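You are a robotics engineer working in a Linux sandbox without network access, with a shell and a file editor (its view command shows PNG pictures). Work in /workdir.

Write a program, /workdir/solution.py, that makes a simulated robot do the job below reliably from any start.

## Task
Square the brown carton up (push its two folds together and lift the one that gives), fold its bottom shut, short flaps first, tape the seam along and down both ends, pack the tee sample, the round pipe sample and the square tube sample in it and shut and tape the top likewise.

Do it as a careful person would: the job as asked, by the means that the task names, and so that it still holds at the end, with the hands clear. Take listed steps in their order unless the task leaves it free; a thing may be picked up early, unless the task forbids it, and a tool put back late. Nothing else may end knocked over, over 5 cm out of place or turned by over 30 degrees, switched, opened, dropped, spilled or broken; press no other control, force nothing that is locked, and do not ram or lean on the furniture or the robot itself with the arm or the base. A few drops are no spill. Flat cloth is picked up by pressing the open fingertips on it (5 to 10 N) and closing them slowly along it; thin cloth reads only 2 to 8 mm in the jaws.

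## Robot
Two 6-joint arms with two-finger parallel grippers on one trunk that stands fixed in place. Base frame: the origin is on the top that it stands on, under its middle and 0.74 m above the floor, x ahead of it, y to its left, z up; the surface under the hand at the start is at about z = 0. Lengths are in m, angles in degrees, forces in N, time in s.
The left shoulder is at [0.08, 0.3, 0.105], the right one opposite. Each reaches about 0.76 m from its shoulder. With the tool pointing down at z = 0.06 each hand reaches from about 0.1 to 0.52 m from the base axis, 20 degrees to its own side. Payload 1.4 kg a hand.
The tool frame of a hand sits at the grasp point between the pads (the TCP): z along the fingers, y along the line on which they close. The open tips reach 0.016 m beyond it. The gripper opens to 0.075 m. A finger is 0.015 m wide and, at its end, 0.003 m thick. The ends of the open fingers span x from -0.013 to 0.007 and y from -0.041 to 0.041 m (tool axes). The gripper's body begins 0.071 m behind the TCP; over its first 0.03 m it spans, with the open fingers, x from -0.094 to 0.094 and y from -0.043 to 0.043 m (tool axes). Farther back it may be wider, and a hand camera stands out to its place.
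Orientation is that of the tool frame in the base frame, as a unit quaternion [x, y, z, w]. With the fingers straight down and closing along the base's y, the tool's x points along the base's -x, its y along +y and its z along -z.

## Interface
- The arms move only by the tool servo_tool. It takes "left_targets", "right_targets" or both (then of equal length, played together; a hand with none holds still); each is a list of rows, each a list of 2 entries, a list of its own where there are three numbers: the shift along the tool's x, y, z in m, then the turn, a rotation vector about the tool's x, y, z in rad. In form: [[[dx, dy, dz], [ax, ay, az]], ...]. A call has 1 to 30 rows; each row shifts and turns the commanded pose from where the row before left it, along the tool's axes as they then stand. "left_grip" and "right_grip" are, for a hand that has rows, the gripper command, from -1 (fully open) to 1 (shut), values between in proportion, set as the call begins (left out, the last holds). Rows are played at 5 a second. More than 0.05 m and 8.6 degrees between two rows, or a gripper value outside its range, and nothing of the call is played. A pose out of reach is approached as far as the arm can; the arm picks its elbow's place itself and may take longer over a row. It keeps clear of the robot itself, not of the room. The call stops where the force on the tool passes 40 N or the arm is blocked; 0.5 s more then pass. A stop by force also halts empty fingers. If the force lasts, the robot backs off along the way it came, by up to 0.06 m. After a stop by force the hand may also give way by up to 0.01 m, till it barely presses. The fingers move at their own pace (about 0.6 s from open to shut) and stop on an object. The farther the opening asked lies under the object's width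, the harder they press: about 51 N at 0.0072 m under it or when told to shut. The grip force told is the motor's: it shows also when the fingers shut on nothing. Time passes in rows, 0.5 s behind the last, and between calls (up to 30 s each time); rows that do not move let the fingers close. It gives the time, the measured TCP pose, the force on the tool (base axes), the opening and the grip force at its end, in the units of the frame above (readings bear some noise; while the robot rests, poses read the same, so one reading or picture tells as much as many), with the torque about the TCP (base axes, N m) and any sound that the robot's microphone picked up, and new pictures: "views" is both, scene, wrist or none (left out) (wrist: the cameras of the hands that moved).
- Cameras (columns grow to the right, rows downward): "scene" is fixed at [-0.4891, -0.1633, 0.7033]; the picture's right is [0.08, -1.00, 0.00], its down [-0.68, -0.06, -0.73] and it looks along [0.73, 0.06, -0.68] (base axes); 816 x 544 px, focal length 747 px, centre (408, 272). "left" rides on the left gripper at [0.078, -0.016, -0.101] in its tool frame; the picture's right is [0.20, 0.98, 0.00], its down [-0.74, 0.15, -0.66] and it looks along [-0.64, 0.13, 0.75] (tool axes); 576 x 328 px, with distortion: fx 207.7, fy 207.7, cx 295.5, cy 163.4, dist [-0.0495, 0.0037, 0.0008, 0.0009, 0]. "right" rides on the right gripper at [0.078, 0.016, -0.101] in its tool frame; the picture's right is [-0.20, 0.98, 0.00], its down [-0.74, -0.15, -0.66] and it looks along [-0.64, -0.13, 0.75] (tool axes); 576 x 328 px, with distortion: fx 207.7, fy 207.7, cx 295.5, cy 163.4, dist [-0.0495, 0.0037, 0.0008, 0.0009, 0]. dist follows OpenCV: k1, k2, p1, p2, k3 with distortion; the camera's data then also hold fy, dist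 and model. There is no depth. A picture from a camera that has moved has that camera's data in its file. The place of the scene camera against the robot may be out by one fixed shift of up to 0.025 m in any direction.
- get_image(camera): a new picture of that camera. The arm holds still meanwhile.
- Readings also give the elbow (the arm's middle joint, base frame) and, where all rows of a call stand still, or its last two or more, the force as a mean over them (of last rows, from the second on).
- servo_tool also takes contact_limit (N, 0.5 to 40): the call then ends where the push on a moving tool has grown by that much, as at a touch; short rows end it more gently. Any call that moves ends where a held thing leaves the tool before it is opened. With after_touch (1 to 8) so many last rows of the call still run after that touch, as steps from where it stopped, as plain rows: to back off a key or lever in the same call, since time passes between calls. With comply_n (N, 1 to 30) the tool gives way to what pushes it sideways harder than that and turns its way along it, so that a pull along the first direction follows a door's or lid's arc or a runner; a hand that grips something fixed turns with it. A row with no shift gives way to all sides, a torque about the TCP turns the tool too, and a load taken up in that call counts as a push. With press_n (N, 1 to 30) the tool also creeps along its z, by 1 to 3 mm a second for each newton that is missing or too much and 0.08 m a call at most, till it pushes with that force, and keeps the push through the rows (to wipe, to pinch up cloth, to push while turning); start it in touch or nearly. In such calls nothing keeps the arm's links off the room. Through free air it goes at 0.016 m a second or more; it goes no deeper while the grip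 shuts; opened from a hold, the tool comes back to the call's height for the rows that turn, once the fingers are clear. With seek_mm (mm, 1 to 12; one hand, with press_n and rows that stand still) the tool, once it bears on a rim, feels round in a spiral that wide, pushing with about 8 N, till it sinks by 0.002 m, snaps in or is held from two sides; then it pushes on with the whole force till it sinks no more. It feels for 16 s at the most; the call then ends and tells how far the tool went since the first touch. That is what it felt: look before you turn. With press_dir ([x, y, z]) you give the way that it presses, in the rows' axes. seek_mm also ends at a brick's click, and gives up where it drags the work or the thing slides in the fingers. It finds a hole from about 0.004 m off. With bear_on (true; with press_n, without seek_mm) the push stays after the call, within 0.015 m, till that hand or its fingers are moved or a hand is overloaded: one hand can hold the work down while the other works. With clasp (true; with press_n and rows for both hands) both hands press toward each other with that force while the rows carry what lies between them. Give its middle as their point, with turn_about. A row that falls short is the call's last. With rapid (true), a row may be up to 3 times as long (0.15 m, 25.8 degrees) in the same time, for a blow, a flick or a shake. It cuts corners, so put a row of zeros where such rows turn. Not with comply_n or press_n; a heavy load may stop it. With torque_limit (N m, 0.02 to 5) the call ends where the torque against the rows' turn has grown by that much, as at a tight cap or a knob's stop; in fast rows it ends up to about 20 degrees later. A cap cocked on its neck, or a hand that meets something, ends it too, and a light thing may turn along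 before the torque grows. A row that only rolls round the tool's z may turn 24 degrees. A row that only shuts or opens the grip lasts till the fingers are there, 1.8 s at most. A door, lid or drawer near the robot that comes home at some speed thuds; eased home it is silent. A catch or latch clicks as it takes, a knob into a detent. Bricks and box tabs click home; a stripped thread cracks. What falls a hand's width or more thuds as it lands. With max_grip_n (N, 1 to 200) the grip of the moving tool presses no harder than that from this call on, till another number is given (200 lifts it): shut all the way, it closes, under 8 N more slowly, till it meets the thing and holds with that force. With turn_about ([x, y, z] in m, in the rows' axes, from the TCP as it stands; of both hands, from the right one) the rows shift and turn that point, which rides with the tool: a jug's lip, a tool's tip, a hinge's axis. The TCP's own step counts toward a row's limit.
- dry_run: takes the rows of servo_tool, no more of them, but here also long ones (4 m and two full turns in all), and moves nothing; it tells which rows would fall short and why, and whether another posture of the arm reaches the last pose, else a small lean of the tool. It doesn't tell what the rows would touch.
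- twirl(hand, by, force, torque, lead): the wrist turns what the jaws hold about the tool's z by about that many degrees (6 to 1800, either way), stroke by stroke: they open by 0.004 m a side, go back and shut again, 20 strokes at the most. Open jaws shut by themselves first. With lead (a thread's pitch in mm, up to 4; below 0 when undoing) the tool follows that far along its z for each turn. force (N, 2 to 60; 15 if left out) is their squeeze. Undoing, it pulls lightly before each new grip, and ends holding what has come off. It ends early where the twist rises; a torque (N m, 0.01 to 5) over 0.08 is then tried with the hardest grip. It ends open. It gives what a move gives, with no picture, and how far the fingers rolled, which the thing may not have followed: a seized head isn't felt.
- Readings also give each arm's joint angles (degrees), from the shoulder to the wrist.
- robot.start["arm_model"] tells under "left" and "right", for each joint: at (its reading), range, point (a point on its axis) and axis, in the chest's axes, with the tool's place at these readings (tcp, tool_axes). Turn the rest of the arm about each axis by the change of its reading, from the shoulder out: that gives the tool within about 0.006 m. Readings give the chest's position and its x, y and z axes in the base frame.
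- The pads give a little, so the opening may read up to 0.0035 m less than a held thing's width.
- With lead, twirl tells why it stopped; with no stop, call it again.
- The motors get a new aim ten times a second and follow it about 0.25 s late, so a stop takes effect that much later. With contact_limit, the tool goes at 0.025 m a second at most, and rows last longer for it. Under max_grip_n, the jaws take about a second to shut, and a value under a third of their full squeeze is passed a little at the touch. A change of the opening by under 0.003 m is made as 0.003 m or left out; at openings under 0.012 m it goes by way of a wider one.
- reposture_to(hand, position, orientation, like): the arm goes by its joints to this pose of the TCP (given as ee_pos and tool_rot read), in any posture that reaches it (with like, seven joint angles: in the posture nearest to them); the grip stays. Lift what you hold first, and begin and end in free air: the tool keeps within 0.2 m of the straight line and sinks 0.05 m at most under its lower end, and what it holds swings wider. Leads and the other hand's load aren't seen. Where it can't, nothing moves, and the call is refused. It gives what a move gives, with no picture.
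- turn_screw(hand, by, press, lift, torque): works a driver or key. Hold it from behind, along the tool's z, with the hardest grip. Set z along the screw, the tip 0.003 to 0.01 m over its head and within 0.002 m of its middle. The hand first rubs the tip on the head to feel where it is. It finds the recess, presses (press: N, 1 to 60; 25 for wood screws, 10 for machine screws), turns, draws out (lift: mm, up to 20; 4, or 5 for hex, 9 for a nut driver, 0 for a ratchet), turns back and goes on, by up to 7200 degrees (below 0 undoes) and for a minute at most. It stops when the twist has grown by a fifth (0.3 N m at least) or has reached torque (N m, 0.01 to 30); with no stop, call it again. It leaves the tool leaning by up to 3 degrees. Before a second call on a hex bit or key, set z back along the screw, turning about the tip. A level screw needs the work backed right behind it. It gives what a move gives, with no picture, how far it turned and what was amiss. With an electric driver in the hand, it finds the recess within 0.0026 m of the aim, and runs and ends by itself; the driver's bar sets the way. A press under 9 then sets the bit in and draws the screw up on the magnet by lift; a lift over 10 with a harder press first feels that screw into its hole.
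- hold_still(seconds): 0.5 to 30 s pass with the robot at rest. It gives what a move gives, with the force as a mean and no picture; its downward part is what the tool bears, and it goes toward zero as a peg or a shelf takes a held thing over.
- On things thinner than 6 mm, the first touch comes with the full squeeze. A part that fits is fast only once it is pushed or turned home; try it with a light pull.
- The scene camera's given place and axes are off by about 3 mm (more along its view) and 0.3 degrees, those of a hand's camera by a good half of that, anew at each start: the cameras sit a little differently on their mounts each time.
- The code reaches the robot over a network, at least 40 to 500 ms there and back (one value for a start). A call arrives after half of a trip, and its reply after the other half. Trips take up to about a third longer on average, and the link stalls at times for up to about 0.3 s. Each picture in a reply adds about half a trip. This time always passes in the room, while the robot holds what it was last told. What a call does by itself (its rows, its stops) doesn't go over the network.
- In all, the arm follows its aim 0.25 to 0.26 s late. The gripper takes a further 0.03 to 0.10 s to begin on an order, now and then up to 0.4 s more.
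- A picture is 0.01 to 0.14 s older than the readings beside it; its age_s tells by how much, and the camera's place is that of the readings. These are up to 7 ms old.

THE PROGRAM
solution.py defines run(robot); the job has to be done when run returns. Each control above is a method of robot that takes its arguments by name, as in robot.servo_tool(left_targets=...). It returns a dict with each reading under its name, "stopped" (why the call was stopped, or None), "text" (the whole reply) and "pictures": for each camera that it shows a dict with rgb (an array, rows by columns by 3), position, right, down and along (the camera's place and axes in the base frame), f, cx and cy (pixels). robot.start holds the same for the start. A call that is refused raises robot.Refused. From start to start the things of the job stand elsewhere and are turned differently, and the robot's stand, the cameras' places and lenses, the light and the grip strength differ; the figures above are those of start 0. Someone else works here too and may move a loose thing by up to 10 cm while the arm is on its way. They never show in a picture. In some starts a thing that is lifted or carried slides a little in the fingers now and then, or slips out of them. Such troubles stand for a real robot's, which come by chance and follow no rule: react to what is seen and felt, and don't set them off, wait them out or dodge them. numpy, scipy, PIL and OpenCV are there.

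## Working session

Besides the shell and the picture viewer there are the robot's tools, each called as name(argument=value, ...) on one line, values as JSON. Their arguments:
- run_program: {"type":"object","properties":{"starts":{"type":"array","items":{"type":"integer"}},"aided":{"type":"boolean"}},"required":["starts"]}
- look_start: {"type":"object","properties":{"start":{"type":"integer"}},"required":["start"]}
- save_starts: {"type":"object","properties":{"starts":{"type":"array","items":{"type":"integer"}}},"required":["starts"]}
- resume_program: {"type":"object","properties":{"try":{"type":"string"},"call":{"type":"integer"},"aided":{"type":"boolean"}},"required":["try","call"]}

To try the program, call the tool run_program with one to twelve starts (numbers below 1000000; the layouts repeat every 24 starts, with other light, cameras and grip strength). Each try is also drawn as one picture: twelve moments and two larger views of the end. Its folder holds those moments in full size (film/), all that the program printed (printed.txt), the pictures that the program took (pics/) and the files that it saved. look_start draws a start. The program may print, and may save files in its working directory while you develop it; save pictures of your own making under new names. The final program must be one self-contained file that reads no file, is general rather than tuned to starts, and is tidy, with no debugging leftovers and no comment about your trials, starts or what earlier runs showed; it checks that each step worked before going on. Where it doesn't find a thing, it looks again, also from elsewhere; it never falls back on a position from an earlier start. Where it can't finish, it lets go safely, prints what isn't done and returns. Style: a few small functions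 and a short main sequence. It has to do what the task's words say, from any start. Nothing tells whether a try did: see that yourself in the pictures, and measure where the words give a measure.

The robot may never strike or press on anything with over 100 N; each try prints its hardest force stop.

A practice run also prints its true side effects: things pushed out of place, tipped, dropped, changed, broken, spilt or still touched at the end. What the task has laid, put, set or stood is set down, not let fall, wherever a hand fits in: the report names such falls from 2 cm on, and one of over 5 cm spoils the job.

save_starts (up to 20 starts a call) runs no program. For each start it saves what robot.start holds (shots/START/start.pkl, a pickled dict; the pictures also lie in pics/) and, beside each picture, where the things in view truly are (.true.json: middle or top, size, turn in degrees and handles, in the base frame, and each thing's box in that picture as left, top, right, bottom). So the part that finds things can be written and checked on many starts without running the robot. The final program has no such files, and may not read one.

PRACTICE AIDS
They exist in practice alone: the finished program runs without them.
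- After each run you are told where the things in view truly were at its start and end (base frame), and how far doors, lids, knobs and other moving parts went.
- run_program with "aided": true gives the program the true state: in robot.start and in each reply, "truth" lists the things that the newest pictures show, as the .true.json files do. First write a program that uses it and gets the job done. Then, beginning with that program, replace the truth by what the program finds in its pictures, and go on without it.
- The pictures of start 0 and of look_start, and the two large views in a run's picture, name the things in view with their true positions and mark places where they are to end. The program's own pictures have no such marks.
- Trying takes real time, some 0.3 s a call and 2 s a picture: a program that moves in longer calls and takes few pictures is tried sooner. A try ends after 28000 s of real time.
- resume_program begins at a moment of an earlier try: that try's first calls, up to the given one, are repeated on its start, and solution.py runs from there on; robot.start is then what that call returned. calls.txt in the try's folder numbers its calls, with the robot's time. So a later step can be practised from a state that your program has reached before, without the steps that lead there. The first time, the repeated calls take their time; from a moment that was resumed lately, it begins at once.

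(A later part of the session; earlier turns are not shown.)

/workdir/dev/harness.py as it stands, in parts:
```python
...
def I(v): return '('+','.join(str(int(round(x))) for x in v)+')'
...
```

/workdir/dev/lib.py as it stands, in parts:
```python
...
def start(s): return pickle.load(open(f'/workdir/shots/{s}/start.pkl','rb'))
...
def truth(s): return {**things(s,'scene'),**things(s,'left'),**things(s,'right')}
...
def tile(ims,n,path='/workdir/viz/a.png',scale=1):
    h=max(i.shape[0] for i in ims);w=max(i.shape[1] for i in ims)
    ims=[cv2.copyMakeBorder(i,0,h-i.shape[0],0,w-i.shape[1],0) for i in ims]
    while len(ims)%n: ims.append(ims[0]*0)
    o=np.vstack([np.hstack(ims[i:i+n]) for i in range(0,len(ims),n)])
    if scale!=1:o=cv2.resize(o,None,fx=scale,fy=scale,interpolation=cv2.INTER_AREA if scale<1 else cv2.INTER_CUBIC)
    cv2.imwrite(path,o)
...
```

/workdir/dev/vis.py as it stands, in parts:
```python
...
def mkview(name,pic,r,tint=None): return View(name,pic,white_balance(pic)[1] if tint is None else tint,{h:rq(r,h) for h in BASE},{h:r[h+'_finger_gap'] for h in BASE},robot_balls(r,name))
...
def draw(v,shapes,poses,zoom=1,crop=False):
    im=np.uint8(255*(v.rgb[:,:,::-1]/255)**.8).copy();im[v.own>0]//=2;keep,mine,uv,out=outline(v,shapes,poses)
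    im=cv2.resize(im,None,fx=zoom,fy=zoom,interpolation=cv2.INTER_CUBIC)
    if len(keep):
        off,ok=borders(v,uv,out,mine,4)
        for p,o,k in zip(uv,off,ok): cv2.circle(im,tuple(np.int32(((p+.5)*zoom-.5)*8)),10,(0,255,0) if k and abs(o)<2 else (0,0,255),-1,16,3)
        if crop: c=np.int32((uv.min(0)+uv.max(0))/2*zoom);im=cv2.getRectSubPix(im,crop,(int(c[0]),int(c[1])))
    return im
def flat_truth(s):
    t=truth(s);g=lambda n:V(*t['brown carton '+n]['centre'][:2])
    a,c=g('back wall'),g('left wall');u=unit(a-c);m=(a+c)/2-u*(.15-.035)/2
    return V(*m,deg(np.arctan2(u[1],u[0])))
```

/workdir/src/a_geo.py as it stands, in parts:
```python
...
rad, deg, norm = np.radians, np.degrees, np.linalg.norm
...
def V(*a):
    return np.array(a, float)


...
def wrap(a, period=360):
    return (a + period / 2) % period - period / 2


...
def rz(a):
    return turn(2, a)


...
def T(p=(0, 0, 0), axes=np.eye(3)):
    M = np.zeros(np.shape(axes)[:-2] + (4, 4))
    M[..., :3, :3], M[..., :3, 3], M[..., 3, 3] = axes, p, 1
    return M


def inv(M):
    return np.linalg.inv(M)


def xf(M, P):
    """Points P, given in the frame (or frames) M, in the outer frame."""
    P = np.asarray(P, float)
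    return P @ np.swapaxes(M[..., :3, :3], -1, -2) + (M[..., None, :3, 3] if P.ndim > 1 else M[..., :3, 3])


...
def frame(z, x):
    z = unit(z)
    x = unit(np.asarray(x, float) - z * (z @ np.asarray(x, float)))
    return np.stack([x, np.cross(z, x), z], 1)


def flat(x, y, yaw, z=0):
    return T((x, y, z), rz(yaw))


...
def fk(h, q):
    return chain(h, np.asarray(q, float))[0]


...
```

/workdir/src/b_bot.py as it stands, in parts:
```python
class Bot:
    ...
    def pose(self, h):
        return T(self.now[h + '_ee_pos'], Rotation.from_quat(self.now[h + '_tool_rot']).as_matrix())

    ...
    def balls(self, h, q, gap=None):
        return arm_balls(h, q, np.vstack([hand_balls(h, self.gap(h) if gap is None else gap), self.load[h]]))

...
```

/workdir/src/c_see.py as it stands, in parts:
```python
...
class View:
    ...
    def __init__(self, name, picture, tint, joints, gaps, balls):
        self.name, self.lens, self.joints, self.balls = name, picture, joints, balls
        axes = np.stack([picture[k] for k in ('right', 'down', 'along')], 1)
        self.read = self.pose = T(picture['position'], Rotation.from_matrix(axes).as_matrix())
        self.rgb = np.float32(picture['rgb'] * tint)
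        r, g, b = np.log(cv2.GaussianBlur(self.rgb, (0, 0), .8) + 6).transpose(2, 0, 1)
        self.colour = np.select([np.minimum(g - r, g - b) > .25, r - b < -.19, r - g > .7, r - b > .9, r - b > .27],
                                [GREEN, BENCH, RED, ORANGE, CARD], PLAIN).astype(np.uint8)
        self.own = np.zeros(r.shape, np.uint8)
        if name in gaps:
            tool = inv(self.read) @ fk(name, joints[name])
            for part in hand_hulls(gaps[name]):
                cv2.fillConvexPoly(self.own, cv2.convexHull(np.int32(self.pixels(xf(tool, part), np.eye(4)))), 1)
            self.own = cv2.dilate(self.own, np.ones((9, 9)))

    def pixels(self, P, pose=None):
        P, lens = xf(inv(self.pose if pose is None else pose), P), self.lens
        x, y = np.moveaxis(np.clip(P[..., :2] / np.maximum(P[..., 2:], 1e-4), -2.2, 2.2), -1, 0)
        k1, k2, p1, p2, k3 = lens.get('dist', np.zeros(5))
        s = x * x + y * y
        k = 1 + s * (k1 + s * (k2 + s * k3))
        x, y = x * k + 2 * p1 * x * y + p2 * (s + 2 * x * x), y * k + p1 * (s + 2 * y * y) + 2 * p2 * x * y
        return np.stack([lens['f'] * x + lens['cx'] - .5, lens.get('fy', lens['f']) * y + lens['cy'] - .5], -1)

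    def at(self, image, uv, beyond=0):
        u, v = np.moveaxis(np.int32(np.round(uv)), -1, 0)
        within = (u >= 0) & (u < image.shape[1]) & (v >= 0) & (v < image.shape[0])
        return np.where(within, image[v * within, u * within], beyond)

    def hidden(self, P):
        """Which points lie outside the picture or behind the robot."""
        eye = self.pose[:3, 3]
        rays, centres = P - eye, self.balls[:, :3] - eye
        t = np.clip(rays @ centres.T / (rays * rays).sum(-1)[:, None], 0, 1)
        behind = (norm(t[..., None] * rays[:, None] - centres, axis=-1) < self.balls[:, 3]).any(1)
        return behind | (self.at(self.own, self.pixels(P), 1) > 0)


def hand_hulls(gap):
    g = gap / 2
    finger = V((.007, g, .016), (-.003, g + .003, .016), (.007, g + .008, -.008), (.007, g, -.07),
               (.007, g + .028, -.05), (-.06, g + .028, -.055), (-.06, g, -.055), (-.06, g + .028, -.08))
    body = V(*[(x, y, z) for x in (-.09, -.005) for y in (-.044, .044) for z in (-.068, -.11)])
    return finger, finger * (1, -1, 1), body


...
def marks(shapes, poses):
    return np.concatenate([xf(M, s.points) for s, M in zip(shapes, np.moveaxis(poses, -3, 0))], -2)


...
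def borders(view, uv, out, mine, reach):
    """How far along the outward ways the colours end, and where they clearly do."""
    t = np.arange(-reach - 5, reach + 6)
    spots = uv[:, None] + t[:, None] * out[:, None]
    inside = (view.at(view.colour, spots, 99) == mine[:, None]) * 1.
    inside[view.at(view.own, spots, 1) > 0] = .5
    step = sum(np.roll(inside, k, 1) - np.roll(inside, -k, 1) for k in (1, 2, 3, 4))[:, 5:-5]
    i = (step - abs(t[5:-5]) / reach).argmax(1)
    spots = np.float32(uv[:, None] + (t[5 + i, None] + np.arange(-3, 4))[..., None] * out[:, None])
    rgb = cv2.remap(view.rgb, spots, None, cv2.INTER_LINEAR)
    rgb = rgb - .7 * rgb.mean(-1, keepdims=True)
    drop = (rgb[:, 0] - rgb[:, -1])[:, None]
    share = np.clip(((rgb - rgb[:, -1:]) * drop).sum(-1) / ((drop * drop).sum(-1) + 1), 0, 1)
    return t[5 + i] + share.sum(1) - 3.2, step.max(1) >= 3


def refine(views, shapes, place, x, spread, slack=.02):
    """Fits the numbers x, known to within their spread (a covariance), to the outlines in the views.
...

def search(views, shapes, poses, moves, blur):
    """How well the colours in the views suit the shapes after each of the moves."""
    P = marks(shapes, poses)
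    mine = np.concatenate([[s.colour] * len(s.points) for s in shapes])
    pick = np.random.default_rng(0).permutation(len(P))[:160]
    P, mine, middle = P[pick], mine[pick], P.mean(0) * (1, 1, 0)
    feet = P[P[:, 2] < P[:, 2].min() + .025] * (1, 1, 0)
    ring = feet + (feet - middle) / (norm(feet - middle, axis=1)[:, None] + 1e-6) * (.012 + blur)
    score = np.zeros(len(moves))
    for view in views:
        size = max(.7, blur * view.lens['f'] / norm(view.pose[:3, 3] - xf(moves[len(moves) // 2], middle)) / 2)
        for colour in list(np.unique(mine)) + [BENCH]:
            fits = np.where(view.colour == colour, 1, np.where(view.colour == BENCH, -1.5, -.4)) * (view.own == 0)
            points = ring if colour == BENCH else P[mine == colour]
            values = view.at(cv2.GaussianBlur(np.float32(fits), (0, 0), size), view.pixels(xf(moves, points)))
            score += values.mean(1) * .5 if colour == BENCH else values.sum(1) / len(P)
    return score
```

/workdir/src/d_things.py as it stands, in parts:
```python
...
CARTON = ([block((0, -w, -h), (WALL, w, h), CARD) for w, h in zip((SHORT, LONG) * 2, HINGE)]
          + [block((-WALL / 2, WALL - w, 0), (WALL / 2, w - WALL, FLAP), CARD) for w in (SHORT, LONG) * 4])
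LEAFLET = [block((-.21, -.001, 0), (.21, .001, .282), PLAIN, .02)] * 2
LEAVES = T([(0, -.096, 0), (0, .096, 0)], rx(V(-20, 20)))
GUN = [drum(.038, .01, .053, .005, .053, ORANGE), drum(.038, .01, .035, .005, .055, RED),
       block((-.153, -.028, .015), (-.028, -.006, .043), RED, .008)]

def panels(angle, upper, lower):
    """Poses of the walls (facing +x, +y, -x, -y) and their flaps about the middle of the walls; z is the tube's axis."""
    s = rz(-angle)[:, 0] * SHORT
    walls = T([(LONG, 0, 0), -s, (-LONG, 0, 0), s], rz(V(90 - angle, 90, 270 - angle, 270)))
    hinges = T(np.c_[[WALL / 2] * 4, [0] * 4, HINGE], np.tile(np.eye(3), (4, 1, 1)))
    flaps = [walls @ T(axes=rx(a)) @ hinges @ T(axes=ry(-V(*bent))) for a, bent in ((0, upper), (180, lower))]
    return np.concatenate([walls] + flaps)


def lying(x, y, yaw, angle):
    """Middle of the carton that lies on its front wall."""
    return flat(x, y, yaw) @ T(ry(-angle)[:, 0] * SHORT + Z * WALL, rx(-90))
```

```bash
cd /workdir; python3 - <<'E'
s=open('src/c_see.py').read()
a=s.index("        self.own = np.zeros(r.shape");b=s.index("    def pixels(")
s=s[:a]+'''        self.robot = np.full(r.shape, 9, np.float32)
        eye, A = self.pose[:3, 3], rad(np.arange(0, 360, 30))
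        for *centre, radius in sorted(balls.tolist(), key=lambda ball: -norm(ball[:3] - eye)):
            if xf(inv(self.pose), centre)[2] > radius:
                ring = xf(T(centre, frame(centre - eye, axes[:, 0])), np.c_[np.cos(A), np.sin(A), 0 * A] * radius)
                cv2.fillConvexPoly(self.robot, np.int32(self.pixels(ring)), norm(centre - eye) - radius / 2)
        for part in hand_hulls(gaps[name]) if name in gaps else ():
            corners = cv2.convexHull(np.int32(self.pixels(xf(fk(name, joints[name]), part))))
            cv2.polylines(cv2.fillConvexPoly(self.robot, corners, 0), [corners], True, 0, 9)

'''+s[b:]
a=s.index("        eye = self.pose[:3, 3]\n        rays");b=s.index("\n\ndef hand_hulls")
s=s[:a]+"        return self.at(self.robot, self.pixels(P)) < norm(P - self.pose[:3, 3], axis=-1)\n"+s[b:]
s=s.replace("self.name, self.lens, self.joints, self.balls = name, picture, joints, balls","self.name, self.lens, self.joints = name, picture, joints")
s=s.replace("view.at(view.own, spots, 1) > 0","view.at(view.robot, spots) == 0")
s=s[:s.index("def search(")]+'''def suit(views, probes, poses):
    """How well the colours in the views suit a thing at each of the poses. A probe is points and a score per colour."""
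    total = np.zeros(len(poses))
    for view in views:
        for points, scores in probes:
            P = xf(poses, points)
            uv = view.pixels(P)
            free = view.at(view.robot, uv) > norm(P - view.pose[:3, 3], axis=-1)
            total += (V(*scores)[view.at(view.colour, uv)] * free).mean(1)
    return total


def search(views, probes, middle, span):
    """The x, y and yaw within the span around the middle at which the probes suit best."""
    rng, step = np.random.default_rng(0), V(.025, .025, 12)
    tries = middle + rng.uniform(-1, 1, (int(np.prod(1 + 2 * span / step)), 3)) * span
    for size in (.8, .5, .3, .15):
        best = tries[np.argsort(-suit(views, probes, T(tries * (1, 1, 0), rz(tries[:, 2]))))[:40]]
        tries = np.vstack([best, np.repeat(best, 15, 0) + rng.normal(size=(15 * len(best), 3)) * step * size])
        tries = np.clip(tries, middle - span, middle + span)
    return tries[0]


def grid(*axes):
    return np.array(np.meshgrid(*axes), float).reshape(len(axes), -1).T
'''
open('src/c_see.py','w').write(s)
s=open('src/d_things.py').read()
s=s.replace('''

def panels''','''
# Scores for bench, card, orange, red, green and plain.
FACE = xf(LEAVES[0], grid(np.linspace(-.2, .2, 9), [0], np.linspace(.008, .27, 7)))
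LEAFLET_PROBES = [(FACE, (-2, .5, .5, 0, -1, .5)),
                  (xf(LEAVES[0], grid([-.15, -.05, .05, .15], [0], [.05, .07, .16, .18])), (-1, .8, .8, 0, -1, -.4)),
                  (xf(LEAVES[0], grid(np.linspace(-.2, .2, 9), [0], [.008])), (-1, -.5, -1, -1, -1, .4)),
                  (grid(np.linspace(-.24, .24, 11), [-.112], [0]), (.7, .3, 0, 0, 0, -.7)),
                  (grid([-.235, .235], [-.1, -.08], [0]), (.5, .2, 0, 0, 0, -.5))]
GUN_PROBES = [(grid(np.linspace(-.145, -.04, 8), [-.017], [.035]), (-.5, -.5, 0, 1, -.5, -.3)),
              (grid([.02, .056], [-.008, .028], [.055]), (-.3, -.3, 0, .6, -.3, -.2)),
              (rz(np.arange(0, 360, 45))[:, :, 0] * .045 + (.038, .01, .052), (-.4, 0, .6, 0, -.4, -.2))]


def carton_probes(poses):
    """Points within the carton's panels, which have these poses, and on the bench around them."""
    P = marks(CARTON, poses)
    lo, hi = P.min(0), P.max(0)
    rim = np.array([(x, y, 0) for x, y, _ in grid(*[np.linspace(-1, 1, 7)] * 2, [0]) if max(abs(x), abs(y)) == 1])
    inner = P[::len(P) // 60] - (lo + hi) / 2
    return [((lo + hi) / 2 + inner * .9, (-1.5, 1, 1, 0, -.5, -.5)),
            (rim * ((hi - lo) / 2 + .012) + (lo + hi) / 2 * (1, 1, 0), (.3, -.3, 0, 0, 0, 0))]


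def panels''')
open('src/d_things.py','w').write(s)
E
sed -i 's/im\[v.own>0\]/im[v.robot<9]/; s/^        if crop:.*$/    if crop: c=v.pixels(marks(shapes,poses).mean(0))*zoom;im=cv2.getRectSubPix(im,crop,(int(c[0]),int(c[1])))/' dev/vis.py
cat > /tmp/m.py <<'E'
exec(open('/workdir/dev/vis.py').read())
ims=[];ALL=sorted(int(x) for x in os.listdir('/workdir/shots'));FP=lying(0,0,0,2)@panels(2,[0]*4,[0]*4);E={}
for s in ALL:
    r=start(s);vs=[mkview(c,r['pictures'][c],r) for c in('scene','left','right')];t=truth(s);o=[s];t0=time.time()
    for n,sh,P,pr,mid,span in(('flat',CARTON,FP,carton_probes(FP),V(.2,-.1,-70),V(.3,.35,90)),('leaflet',LEAFLET,LEAVES,LEAFLET_PROBES,V(.45,-.05,-60),V(.3,.45,90)),('red tape gun',GUN,np.array([np.eye(4)]*3),GUN_PROBES,V(.35,-.4,0),V(.35,.4,180))):
        x1=search(vs,pr,mid,span);x,C,q=refine(vs[:1],sh,lambda x:(flat(*x)@P,[vs[0].read]),x1,np.diag(V(.03,.03,10)**2),.03)
        try: x0=flat_truth(s) if n=='flat' else V(*t[n]['centre'][:2],t[n]['yaw'])
        except KeyError: continue
        E.setdefault(n,[]).append(round(q,1))
        if norm((x-x0)[:2])>.033 or abs(wrap(x-x0)[2])>3: print(s,n,I((x1-x0)*(1000,1000,1)),I((x-x0)*(1000,1000,1)),f'{q:.2f}',end=' | ')
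        if s in(0,9,22) and n!='flat': ims.append(draw(vs[0],sh,flat(*x)@P,1 if n[0]=='l' else 3,(500,380)))
print(time.time()-t0,[np.sort(v) for v in E.values()]);tile(ims,3)
E
python3 /tmp/m.py
```

```text
1 red tape gun (26,-16,-15) (7,-12,-11) 0.54 | 5 leaflet (74,14,-33) (85,10,-41) 0.06 | 7 leaflet (36,7,-9) (30,-2,-9) 0.07 | 10 red tape gun (4,-15,4) (1,19,5) 0.59 | 14 flat (-63,72,1) (-62,72,1) 0.43 | 14 red tape gun (-35,-6,7) (-7,18,5) 0.55 | 16 red tape gun (-13,14,-20) (-15,14,-20) 0.71 | 17 leaflet (14,22,-4) (3,10,-10) 0.18 | 23 leaflet (42,18,-6) (63,26,-16) 0.16 | 25 red tape gun (6,-17,-11) (0,-16,-10) 0.24 | 32 leaflet (-232,-262,5) (-226,-266,5) 0.05 | 34 red tape gun (-11,-5,6) (17,2,6) 0.40 | 40 red tape gun (-30,36,3) (-30,36,3) 0.00 | 1.145237684249878 [array([0.4, 0.6, 0.7, 0.7, 0.7, 0.7, 0.7, 0.7, 0.7, 0.7, 0.7, 0.7, 0.7, 0.8, 0.8, 0.8, 0.8, 0.8, 0.8, 0.8, 0.8, 0.8, 0.8, 0.8, 0.9, 0.9, 0.9, 0.9, 0.9, 0.9, 0.9, 0.9, 0.9, 0.9, 0.9, 0.9, 0.9, 0.9,
       0.9]), array([0. , 0.1, 0.1, 0.1, 0.2, 0.2, 0.2, 0.2, 0.2, 0.2, 0.2, 0.2, 0.2, 0.2, 0.2, 0.2, 0.2, 0.2, 0.2, 0.2, 0.2, 0.2, 0.2, 0.2, 0.2, 0.2, 0.2, 0.3, 0.3, 0.3, 0.3, 0.3, 0.3, 0.3, 0.3, 0.3, 0.3, 0.3,
       0.3, 0.4, 0.4, 0.4]), array([0. , 0.2, 0.4, 0.4, 0.5, 0.6, 0.6, 0.6, 0.6, 0.7, 0.7, 0.7, 0.7, 0.7, 0.7, 0.7, 0.7, 0.7, 0.7, 0.7, 0.7, 0.7, 0.7, 0.8, 0.8, 0.8, 0.8, 0.8, 0.8, 0.8, 0.8, 0.8, 0.8, 0.8, 0.8, 0.8, 0.8, 0.8,
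       0.8, 0.9, 0.9, 0.9, 0.9])]
```

View /workdir/viz/a.png

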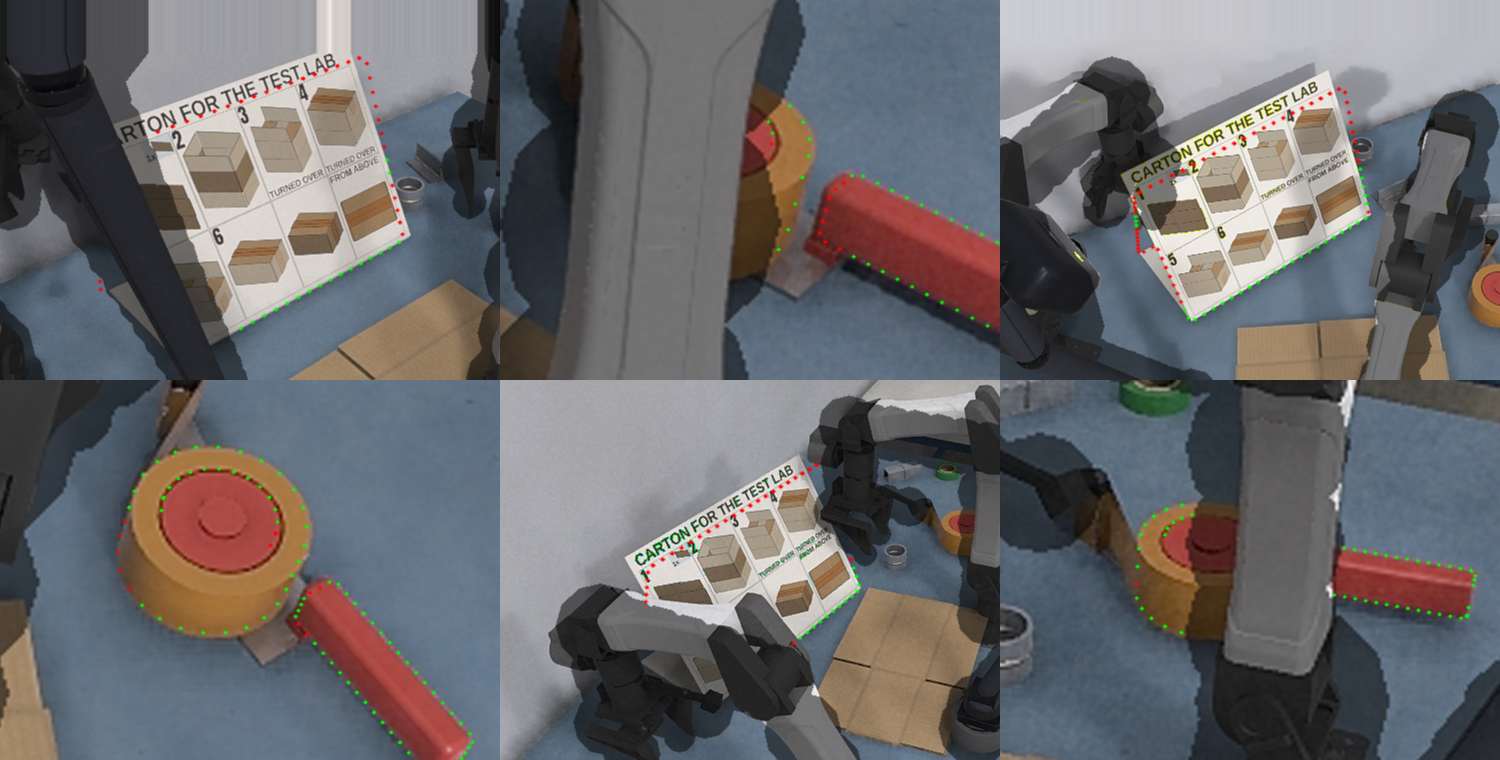

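```bash
cd /workdir && cat src/a_geo.py src/b_bot.py
```

```text
"""Square a flat carton up, shut and tape its bottom, pack three samples, shut and tape its top."""
import cv2
import numpy as np
from scipy.spatial.transform import Rotation

rad, deg, norm = np.radians, np.degrees, np.linalg.norm


class Trouble(Exception):
    """A step did not work."""


# ---------------------------------------------------------------- geometry (m, degrees, 4x4 poses)

def V(*a):
    return np.array(a, float)


def unit(v):
    return np.asarray(v, float) / norm(v)


def wrap(a, period=360):
    return (a + period / 2) % period - period / 2


def turn(axis, angle):
    i, j = (axis + 1) % 3, (axis + 2) % 3
    M = np.zeros(np.shape(angle) + (3, 3))
    M[..., axis, axis] = 1
    M[..., i, i] = M[..., j, j] = np.cos(rad(angle))
    M[..., j, i] = np.sin(rad(angle))
    M[..., i, j] = -M[..., j, i]
    return M


def rx(a):
    return turn(0, a)


def ry(a):
    return turn(1, a)


def rz(a):
    return turn(2, a)


def rot(v):
    return Rotation.from_rotvec(v).as_matrix()


def rotvec(M):
    return Rotation.from_matrix(M).as_rotvec()


def T(p=(0, 0, 0), axes=np.eye(3)):
    M = np.zeros(np.shape(axes)[:-2] + (4, 4))
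    M[..., :3, :3], M[..., :3, 3], M[..., 3, 3] = axes, p, 1
    return M


def inv(M):
    return np.linalg.inv(M)


def xf(M, P):
    """Points P, given in the frame (or frames) M, in the outer frame."""
    P = np.asarray(P, float)
    return P @ np.swapaxes(M[..., :3, :3], -1, -2) + (M[..., None, :3, 3] if P.ndim > 1 else M[..., :3, 3])


def shift(M, *d):
    return T(M[:3, 3] + V(*d), M[:3, :3])


def frame(z, x):
    z = unit(z)
    x = unit(np.asarray(x, float) - z * (z @ np.asarray(x, float)))
    return np.stack([x, np.cross(z, x), z], 1)


def flat(x, y, yaw, z=0):
    return T((x, y, z), rz(yaw))


def yaw_of(M):
    return deg(np.arctan2(M[1, 0], M[0, 0]))


def down(yaw=0):
    """Axes of a tool that points down, with its -x toward yaw."""
    return rz(yaw) @ np.diag([-1., 1, -1])


def lerp(A, B, t):
    return T(A[:3, 3] + (B[:3, 3] - A[:3, 3]) * t, A[:3, :3] @ rot(rotvec(A[:3, :3].T @ B[:3, :3]) * t))


def dist(A, B):
    return norm(A[:3, 3] - B[:3, 3]), deg(norm(rotvec(A[:3, :3].T @ B[:3, :3])))


def line(A, B, step=.03, angle=7):
    d, a = dist(A, B)
    n = max(1, int(np.ceil(max(d / step, a / angle))))
    return [lerp(A, B, (i + 1) / n) for i in range(n)]


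def to_segment(P, A, B):
    d = (B - A)[..., None, :]
    P = P - A[..., None, :]
    t = np.clip((P * d).sum(-1) / (d * d).sum(-1), 0, 1)
    return norm(P - t[..., None] * d, axis=-1)


def solid(M, normals, offsets):
    """A convex obstacle: its outward normals and their offsets."""
    N = np.asarray(normals, float) @ M[:3, :3].T
    return N, np.asarray(offsets, float) + N @ M[:3, 3]


def box(M, lo, hi):
    return solid(M, np.vstack([np.eye(3), -np.eye(3)]), np.r_[hi, -np.asarray(lo)])


def outside(P, radii, solids):
    """How far the balls P stay outside the solids."""
    gaps = [((P @ N.T - d).max(-1) - radii).min(-1) for N, d in solids]
    return np.min(gaps + [np.ones(P.shape[:-2])], 0)


# ---------------------------------------------------------------- the arms

L, R = 'left', 'right'
OTHER = {L: R, R: L}
BASE = {L: V(.06, .3, .105), R: V(.06, -.3, .105)}
LO = {L: V(-173, -88, 2, -88, -88, -118), R: V(-148, -88, 2, -88, -88, -118)}
HI = {L: V(148, 118, 175, 88, 88, 118), R: V(173, 118, 175, 88, 88, 118)}
UPPER, FORE, BEND, LINK = .264, np.hypot(.245, .06), deg(np.arctan2(.06, .245)), .074
FLANGE, REACH = ry(90), V(.044, 0, .1663)
SLACK = V(.42, .45, .9, .95, .75, .85)          # how far friction leaves each joint behind its aim
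STIFF = V(80, 80, 80, 10, 10, 10)               # N m per rad
LEAD = V(3, 3, 3, 12, 12, 6)                    # the most by which a joint's aim is corrected
END = V(.002, 0, .016)                          # the end of the shut fingers
TIP = T(-END)
Z = V(0, 0, 1)


def chain(h, q):
    """Tool pose and shoulder, elbow and the two wrist points, for one or many sets of joint angles."""
    q1, q2, q3, q4, q5, q6 = np.moveaxis(q, -1, 0)
    A = rz(q1)
    B = A @ ry(q2 + q3 + q4 - 90)
    s = BASE[h] + A[..., 0] * .02
    e = s + (A @ ry(q2))[..., 2] * UPPER
    w = e + (A @ ry(q2 + q3 - BEND))[..., 2] * FORE
    c = w + B[..., 0] * LINK
    axes = B @ rz(-q5) @ rx(q6) @ FLANGE
    return T(c + axes @ REACH, axes), s, e, w, c


def fk(h, q):
    return chain(h, np.asarray(q, float))[0]


def ik(h, M):
    """Joint angles for one or many tool poses, and how far they stay within the limits."""
    M = np.asarray(M)
    c = M[..., :3, 3] - M[..., :3, :3] @ REACH - BASE[h]
    q1 = deg(np.arctan2(c[..., 1], c[..., 0]))
    X = rz(-q1) @ M[..., :3, :3] @ FLANGE.T
    q5 = -deg(np.arcsin(np.clip(X[..., 1, 0], -1, 1)))
    pitch = wrap(deg(np.arctan2(-X[..., 2, 0], X[..., 0, 0])) - 60) + 60
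    X = rz(q5) @ ry(-pitch) @ X
    out = np.hypot(c[..., 0], c[..., 1]) - .02 - LINK * np.cos(rad(pitch))
    up = c[..., 2] + LINK * np.sin(rad(pitch))
    span = np.hypot(out, up)
    g = np.arccos(np.clip((span ** 2 - UPPER ** 2 - FORE ** 2) / (2 * UPPER * FORE), -1, 1))
    q2 = deg(np.arctan2(out, up) - np.arctan2(FORE * np.sin(g), UPPER + FORE * np.cos(g)))
    q3 = deg(g) + BEND
    q = np.stack([q1, q2, q3, pitch + 90 - q2 - q3, q5, deg(np.arctan2(X[..., 2, 1], X[..., 1, 1]))], -1)
    return q, np.minimum(np.minimum(q - LO[h], HI[h] - q).min(-1), (UPPER + FORE - span) * 1000)


def jacobian(h, q):
    M, s, e, w, c = chain(h, q)
    side = rz(q[0])[:, 1]
    axes = np.array([Z, side, side, side, np.cross(side, unit(c - w)), M[:3, 2]])
    return np.hstack([np.cross(axes, M[:3, 3] - [BASE[h], s, e, w, c, c]), axes]).T


def joint_line(h, a, b):
    """Tool poses along a straight line of the joints."""
    probe = fk(h, np.linspace(a, b, 21))
    n = 20 * max(max(d / .04, t / 7.5) for d, t in map(dist, probe, probe[1:]))
    return list(fk(h, np.linspace(a, b, int(n) + 3))[1:])


def hand_balls(h, gap):
    g, k = gap / 2, .016 if h == R else -.016
    half = [(0, g, .004, .011), (-.018, g + .005, -.04, .026), (-.06, .025, -.074, .035)]
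    return np.array(half + [(x, -y, z, r) for x, y, z, r in half]
                    + [(.08, k, -.11, .024), (.03, 0, -.1, .02), (-.044, 0, -.14, .04)])


def arm_balls(h, q, hand):
    """Centres and radii of balls that fill the hand (first) and the arm, with shoulder and elbow."""
    M, s, e, w, c = chain(h, q)
    links = [c, w] + [e + (w - e) * t for t in np.arange(0, 1, .17)] + [s + (e - s) * t for t in (.2, .45, .7)]
    P = np.concatenate([xf(M, hand[:, :3]), np.stack(links, -2)], -2)
    return P, np.r_[hand[:, 3], .042, .042, [.035] * 9], s, e


def off_stand(P, radii):
    """How far balls stay from the camera post and from the feet of the arms, for each of these."""
    parts = {'foot': ((0, 0, 0), (0, 0, .055), .048), 'pole': ((0, 0, .1), (-.195, 0, .6), .02),
             L: ((.06, .3, 0), (.06, .3, .09), .065), R: ((.06, -.3, 0), (.06, -.3, .09), .065)}
    return {k: to_segment(P, V(*a), V(*b)) - r - radii for k, (a, b, r) in parts.items()}


class Bot:
    """Moves the two soft arms, allowing for their friction and for the forces that they are to exert."""

    def __init__(self, robot):
        self.robot, self.now = robot, robot.start
        self.sent = {h: self.pose(h) for h in BASE}      # as commanded
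        self.goal = {h: self.pose(h) for h in BASE}      # as meant
        self.side = {h: np.zeros(6) for h in BASE}       # which way each joint went last
        self.bias = {h: np.zeros(6) for h in BASE}
        self.push = {h: [] for h in BASE}                # (force, its point in the tool frame)
        self.load = {h: np.zeros((0, 4)) for h in BASE}  # balls that fill what the hand holds
        self.solids = {}

    def call(self, control, **args):
        try:
            reply = getattr(self.robot, control)(**args)
        except self.robot.Refused as why:
            raise Trouble(f'refused: {why}')
        if control != 'get_image':
            self.now = reply
        return reply

    def look(self, camera):
        return self.call('get_image', camera=camera)['pictures'][camera]

    def pose(self, h):
        return T(self.now[h + '_ee_pos'], Rotation.from_quat(self.now[h + '_tool_rot']).as_matrix())

    def gap(self, h):
        return self.now[h + '_finger_gap']

    def aims(self, h, path):
        """What to command so that the hand follows the path and exerts its push."""
        joints, margin = ik(h, [self.goal[h]] + path)
        if margin[1:].min() < 0:
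            raise Trouble(f'the {h} hand cannot reach there')
        aims = []
        for M, before, q in zip(path, joints, joints[1:]):
            self.side[h] = np.clip(self.side[h] + (q - before) / .2, -1, 1)
            wrench = sum((np.r_[F, np.cross(M[:3, :3] @ p, F)] for F, p in self.push[h]), np.zeros(6))
            lead = SLACK * self.side[h] + self.bias[h] + deg(jacobian(h, q).T @ wrench / STIFF)
            aims.append(fk(h, np.clip(q + lead, LO[h], HI[h])))
        self.goal[h] = path[-1]
        return aims

    def play(self, paths, grips=(), **options):
        """Plays a list of poses for one hand or both."""
        n = max(map(len, paths.values()))
        aims = {h: self.aims(h, list(p) + [p[-1]] * (n - len(p))) for h, p in paths.items()}
        poses = {h: [self.sent[h]] for h in paths}
        for i in range(n):
            k = max(len(line(poses[h][-1], aims[h][i], .048, 8.3)) for h in paths)
            for h, done in poses.items():
                done += [lerp(done[-1], aims[h][i], (j + 1) / k) for j in range(k)]
        for i in range(0, len(poses[h]) - 1, 30):
            args = {h + '_grip': g for h, g in dict(grips).items()}
            for h, all_poses in poses.items():
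                part = np.array(all_poses[i:i + 31])
                args[h + '_targets'] = [[D[:3, 3].tolist(), rotvec(D[:3, :3]).tolist()]
                                        for D in inv(part[:-1]) @ part[1:]]
                self.sent[h] = part[-1]
            reply = self.call('servo_tool', **args, **options)
            if reply['stopped'] or 'approached as far' in reply['text']:
                raise Trouble(f"stopped: {reply['stopped']}")

    def move(self, h, goal, step=.03, wait=0, grip=None, **options):
        self.play({h: line(self.goal[h], goal, step) + [goal] * wait}, {} if grip is None else {h: grip}, **options)

    def nudge(self, h, d, step=.03, **options):
        self.move(h, shift(self.goal[h], *d), step, **options)

    def hold(self, rows=3):
        """Both hands stay, with whatever push they have been given."""
        self.play({h: [self.goal[h]] * rows for h in BASE})

    def grip(self, h, value, **options):
        self.move(h, self.goal[h], wait=3, grip=value, **options)

    def press(self, h, force, at=END):
        self.push[h] = [(V(*force), at)] if any(force) else []
        self.move(h, self.goal[h], wait=2)

    def settle(self, h, tries=3):
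        """Takes out what is left between the goal and the reading."""
        for _ in range(tries):
            d, a = dist(self.pose(h), self.goal[h])
            if d < .0012 and a < 1:
                return
            error = ik(h, self.goal[h])[0] - ik(h, self.pose(h))[0]
            off = abs(error) > .12
            self.side[h][off] = np.sign(error[off])
            self.bias[h][off] += .8 * error[off]
            self.move(h, self.goal[h])

    def steer(self, paths, grips=(), **options):
        """Plays the paths against some load, and makes up in later moves for what the hands trail."""
        self.play(paths, grips, **options)
        for h in paths:
            error = ik(h, self.goal[h])[0] - ik(h, self.pose(h))[0]
            self.bias[h] = np.clip(self.bias[h] + .7 * error, -LEAD, LEAD)

    def follow(self, paths, within=.005, tries=4):
        """Steers along the paths and keeps pushing till the hands have got to their ends."""
        for _ in range(tries):
            self.steer(paths)
            if all(dist(self.pose(h), self.goal[h])[0] < within for h in paths):
                return True
            paths = {h: [self.goal[h]] for h in paths}
        return False

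    def relax(self, *hands):
        for h in hands:
            self.push[h], self.bias[h] = [], np.zeros(6)

    def touch(self, h, goal, early=.012, far=.02):
        """Creeps to the goal and on until something holds the hand back; gives the pose there."""
        way = unit(goal[:3, 3] - self.goal[h][:3, 3])
        self.move(h, shift(goal, *(-way * early)), .008)
        least = np.inf
        for _ in range(int((early + far) / .004) + 1):
            lag = (self.goal[h] - self.pose(h))[:3, 3] @ way
            least = min(least, lag)
            if lag - least > .005:
                break
            self.nudge(h, way * .004, .002)
        return self.pose(h)

    def balls(self, h, q, gap=None):
        return arm_balls(h, q, np.vstack([hand_balls(h, self.gap(h) if gap is None else gap), self.load[h]]))

    def room(self, h, q, skip=(), gap=None):
        """How much room the arm has, at one or many sets of joint angles."""
        P, r, s, e = self.balls(h, q, gap)
        stand = off_stand(P, r)
        own = np.minimum(stand.pop(h), to_segment(P, s, e) - .039 - r)[..., :9]
        gaps = [g.min(-1) for g in stand.values()] + [own.min(-1) - .005]
        gaps.append(outside(P, r, [v for k, v in self.solids.items() if k not in skip]))
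        if 'table' not in skip:
            gaps.append((P[..., 2] - r).min(-1) + .008)
        if 'arm' not in skip:
            Q, t, _, _ = self.balls(OTHER[h], ik(OTHER[h], self.goal[OTHER[h]])[0])
            gaps.append((norm(P[..., None, :] - Q, axis=-1) - r[:, None] - t).min((-1, -2)))
        return np.min(gaps, 0)

    def fit(self, h, poses, skip=(), gap=None):
        """How well the arm fits at these tool poses: above 0 where it does."""
        q, margin = ik(h, poses)
        return np.minimum(margin / 300, self.room(h, q, skip, gap))

    def route(self, h, a, z):
        """Joint angles to pass on a free way from a to z."""
        ends = [(self.room(h, q), fk(h, q)[:3, 3]) for q in (a, z)]

        def free(u, v, need):
            q = np.linspace(u, v, 30)
            M, _, _, _, c = chain(h, q)
            for room, p in ends:
                need = np.minimum(need, room - .003 + .2 * norm(M[..., :3, 3] - p, axis=-1))
            outward = ((c - BASE[h]) * rz(q[..., 0])[..., 0]).sum(-1)
            return ((self.room(h, q) > need) & (outward > .06) & (q[..., 2] > 20)).all(0)

        if free(a, z, .03):
            return [z]
        rng, weight = np.random.default_rng(0), V(1.5, 1.5, 1, .6, .5, .4)
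        for need, spread in ((.035, .8), (.03, 1.3), (.022, 1), (.015, 1.5), (.008, 1)):
            via = a + (z - a) * rng.choice([0, .3, .5, .7, 1], (1500, 1))
            via += (rng.normal(size=via.shape) * 22 + V(0, -12, -6, 0, 0, 0)) * spread * rng.uniform(.2, 1, (1500, 1))
            via = np.clip(via, LO[h] + 5, HI[h] - 5)
            via = via[self.room(h, via) > need][:250]
            first, last = via[free(via * 0 + a, via, need)], via[free(via, via * 0 + z, need)]
            u, v = np.repeat(first, len(last), 0), np.tile(last, (len(first), 1))
            cost = sum(norm(d * weight, axis=-1) for d in (u - a, v - u, z - v))
            for batch in np.array_split(np.argsort(cost)[:600], 6) if len(cost) > 5 else ():
                good = batch[free(u[batch], v[batch], need)]
                if len(good):
                    return [u[good[0]], v[good[0]], z]
        raise Trouble(f'no free way for the {h} hand')

    def travel(self, h, goal, grip=None, **options):
        """Goes to the goal by a way that keeps clear of everything known."""
        a, (z, margin) = ik(h, self.goal[h])[0], ik(h, goal)
        if margin < 0:
            raise Trouble(f'the {h} hand cannot reach there')
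        way = [a] + self.route(h, a, z)
        self.bias[h] *= 0
        path = [M for u, v in zip(way, way[1:]) for M in joint_line(h, u, v)]
        self.play({h: path}, {} if grip is None else {h: grip}, **options)
```

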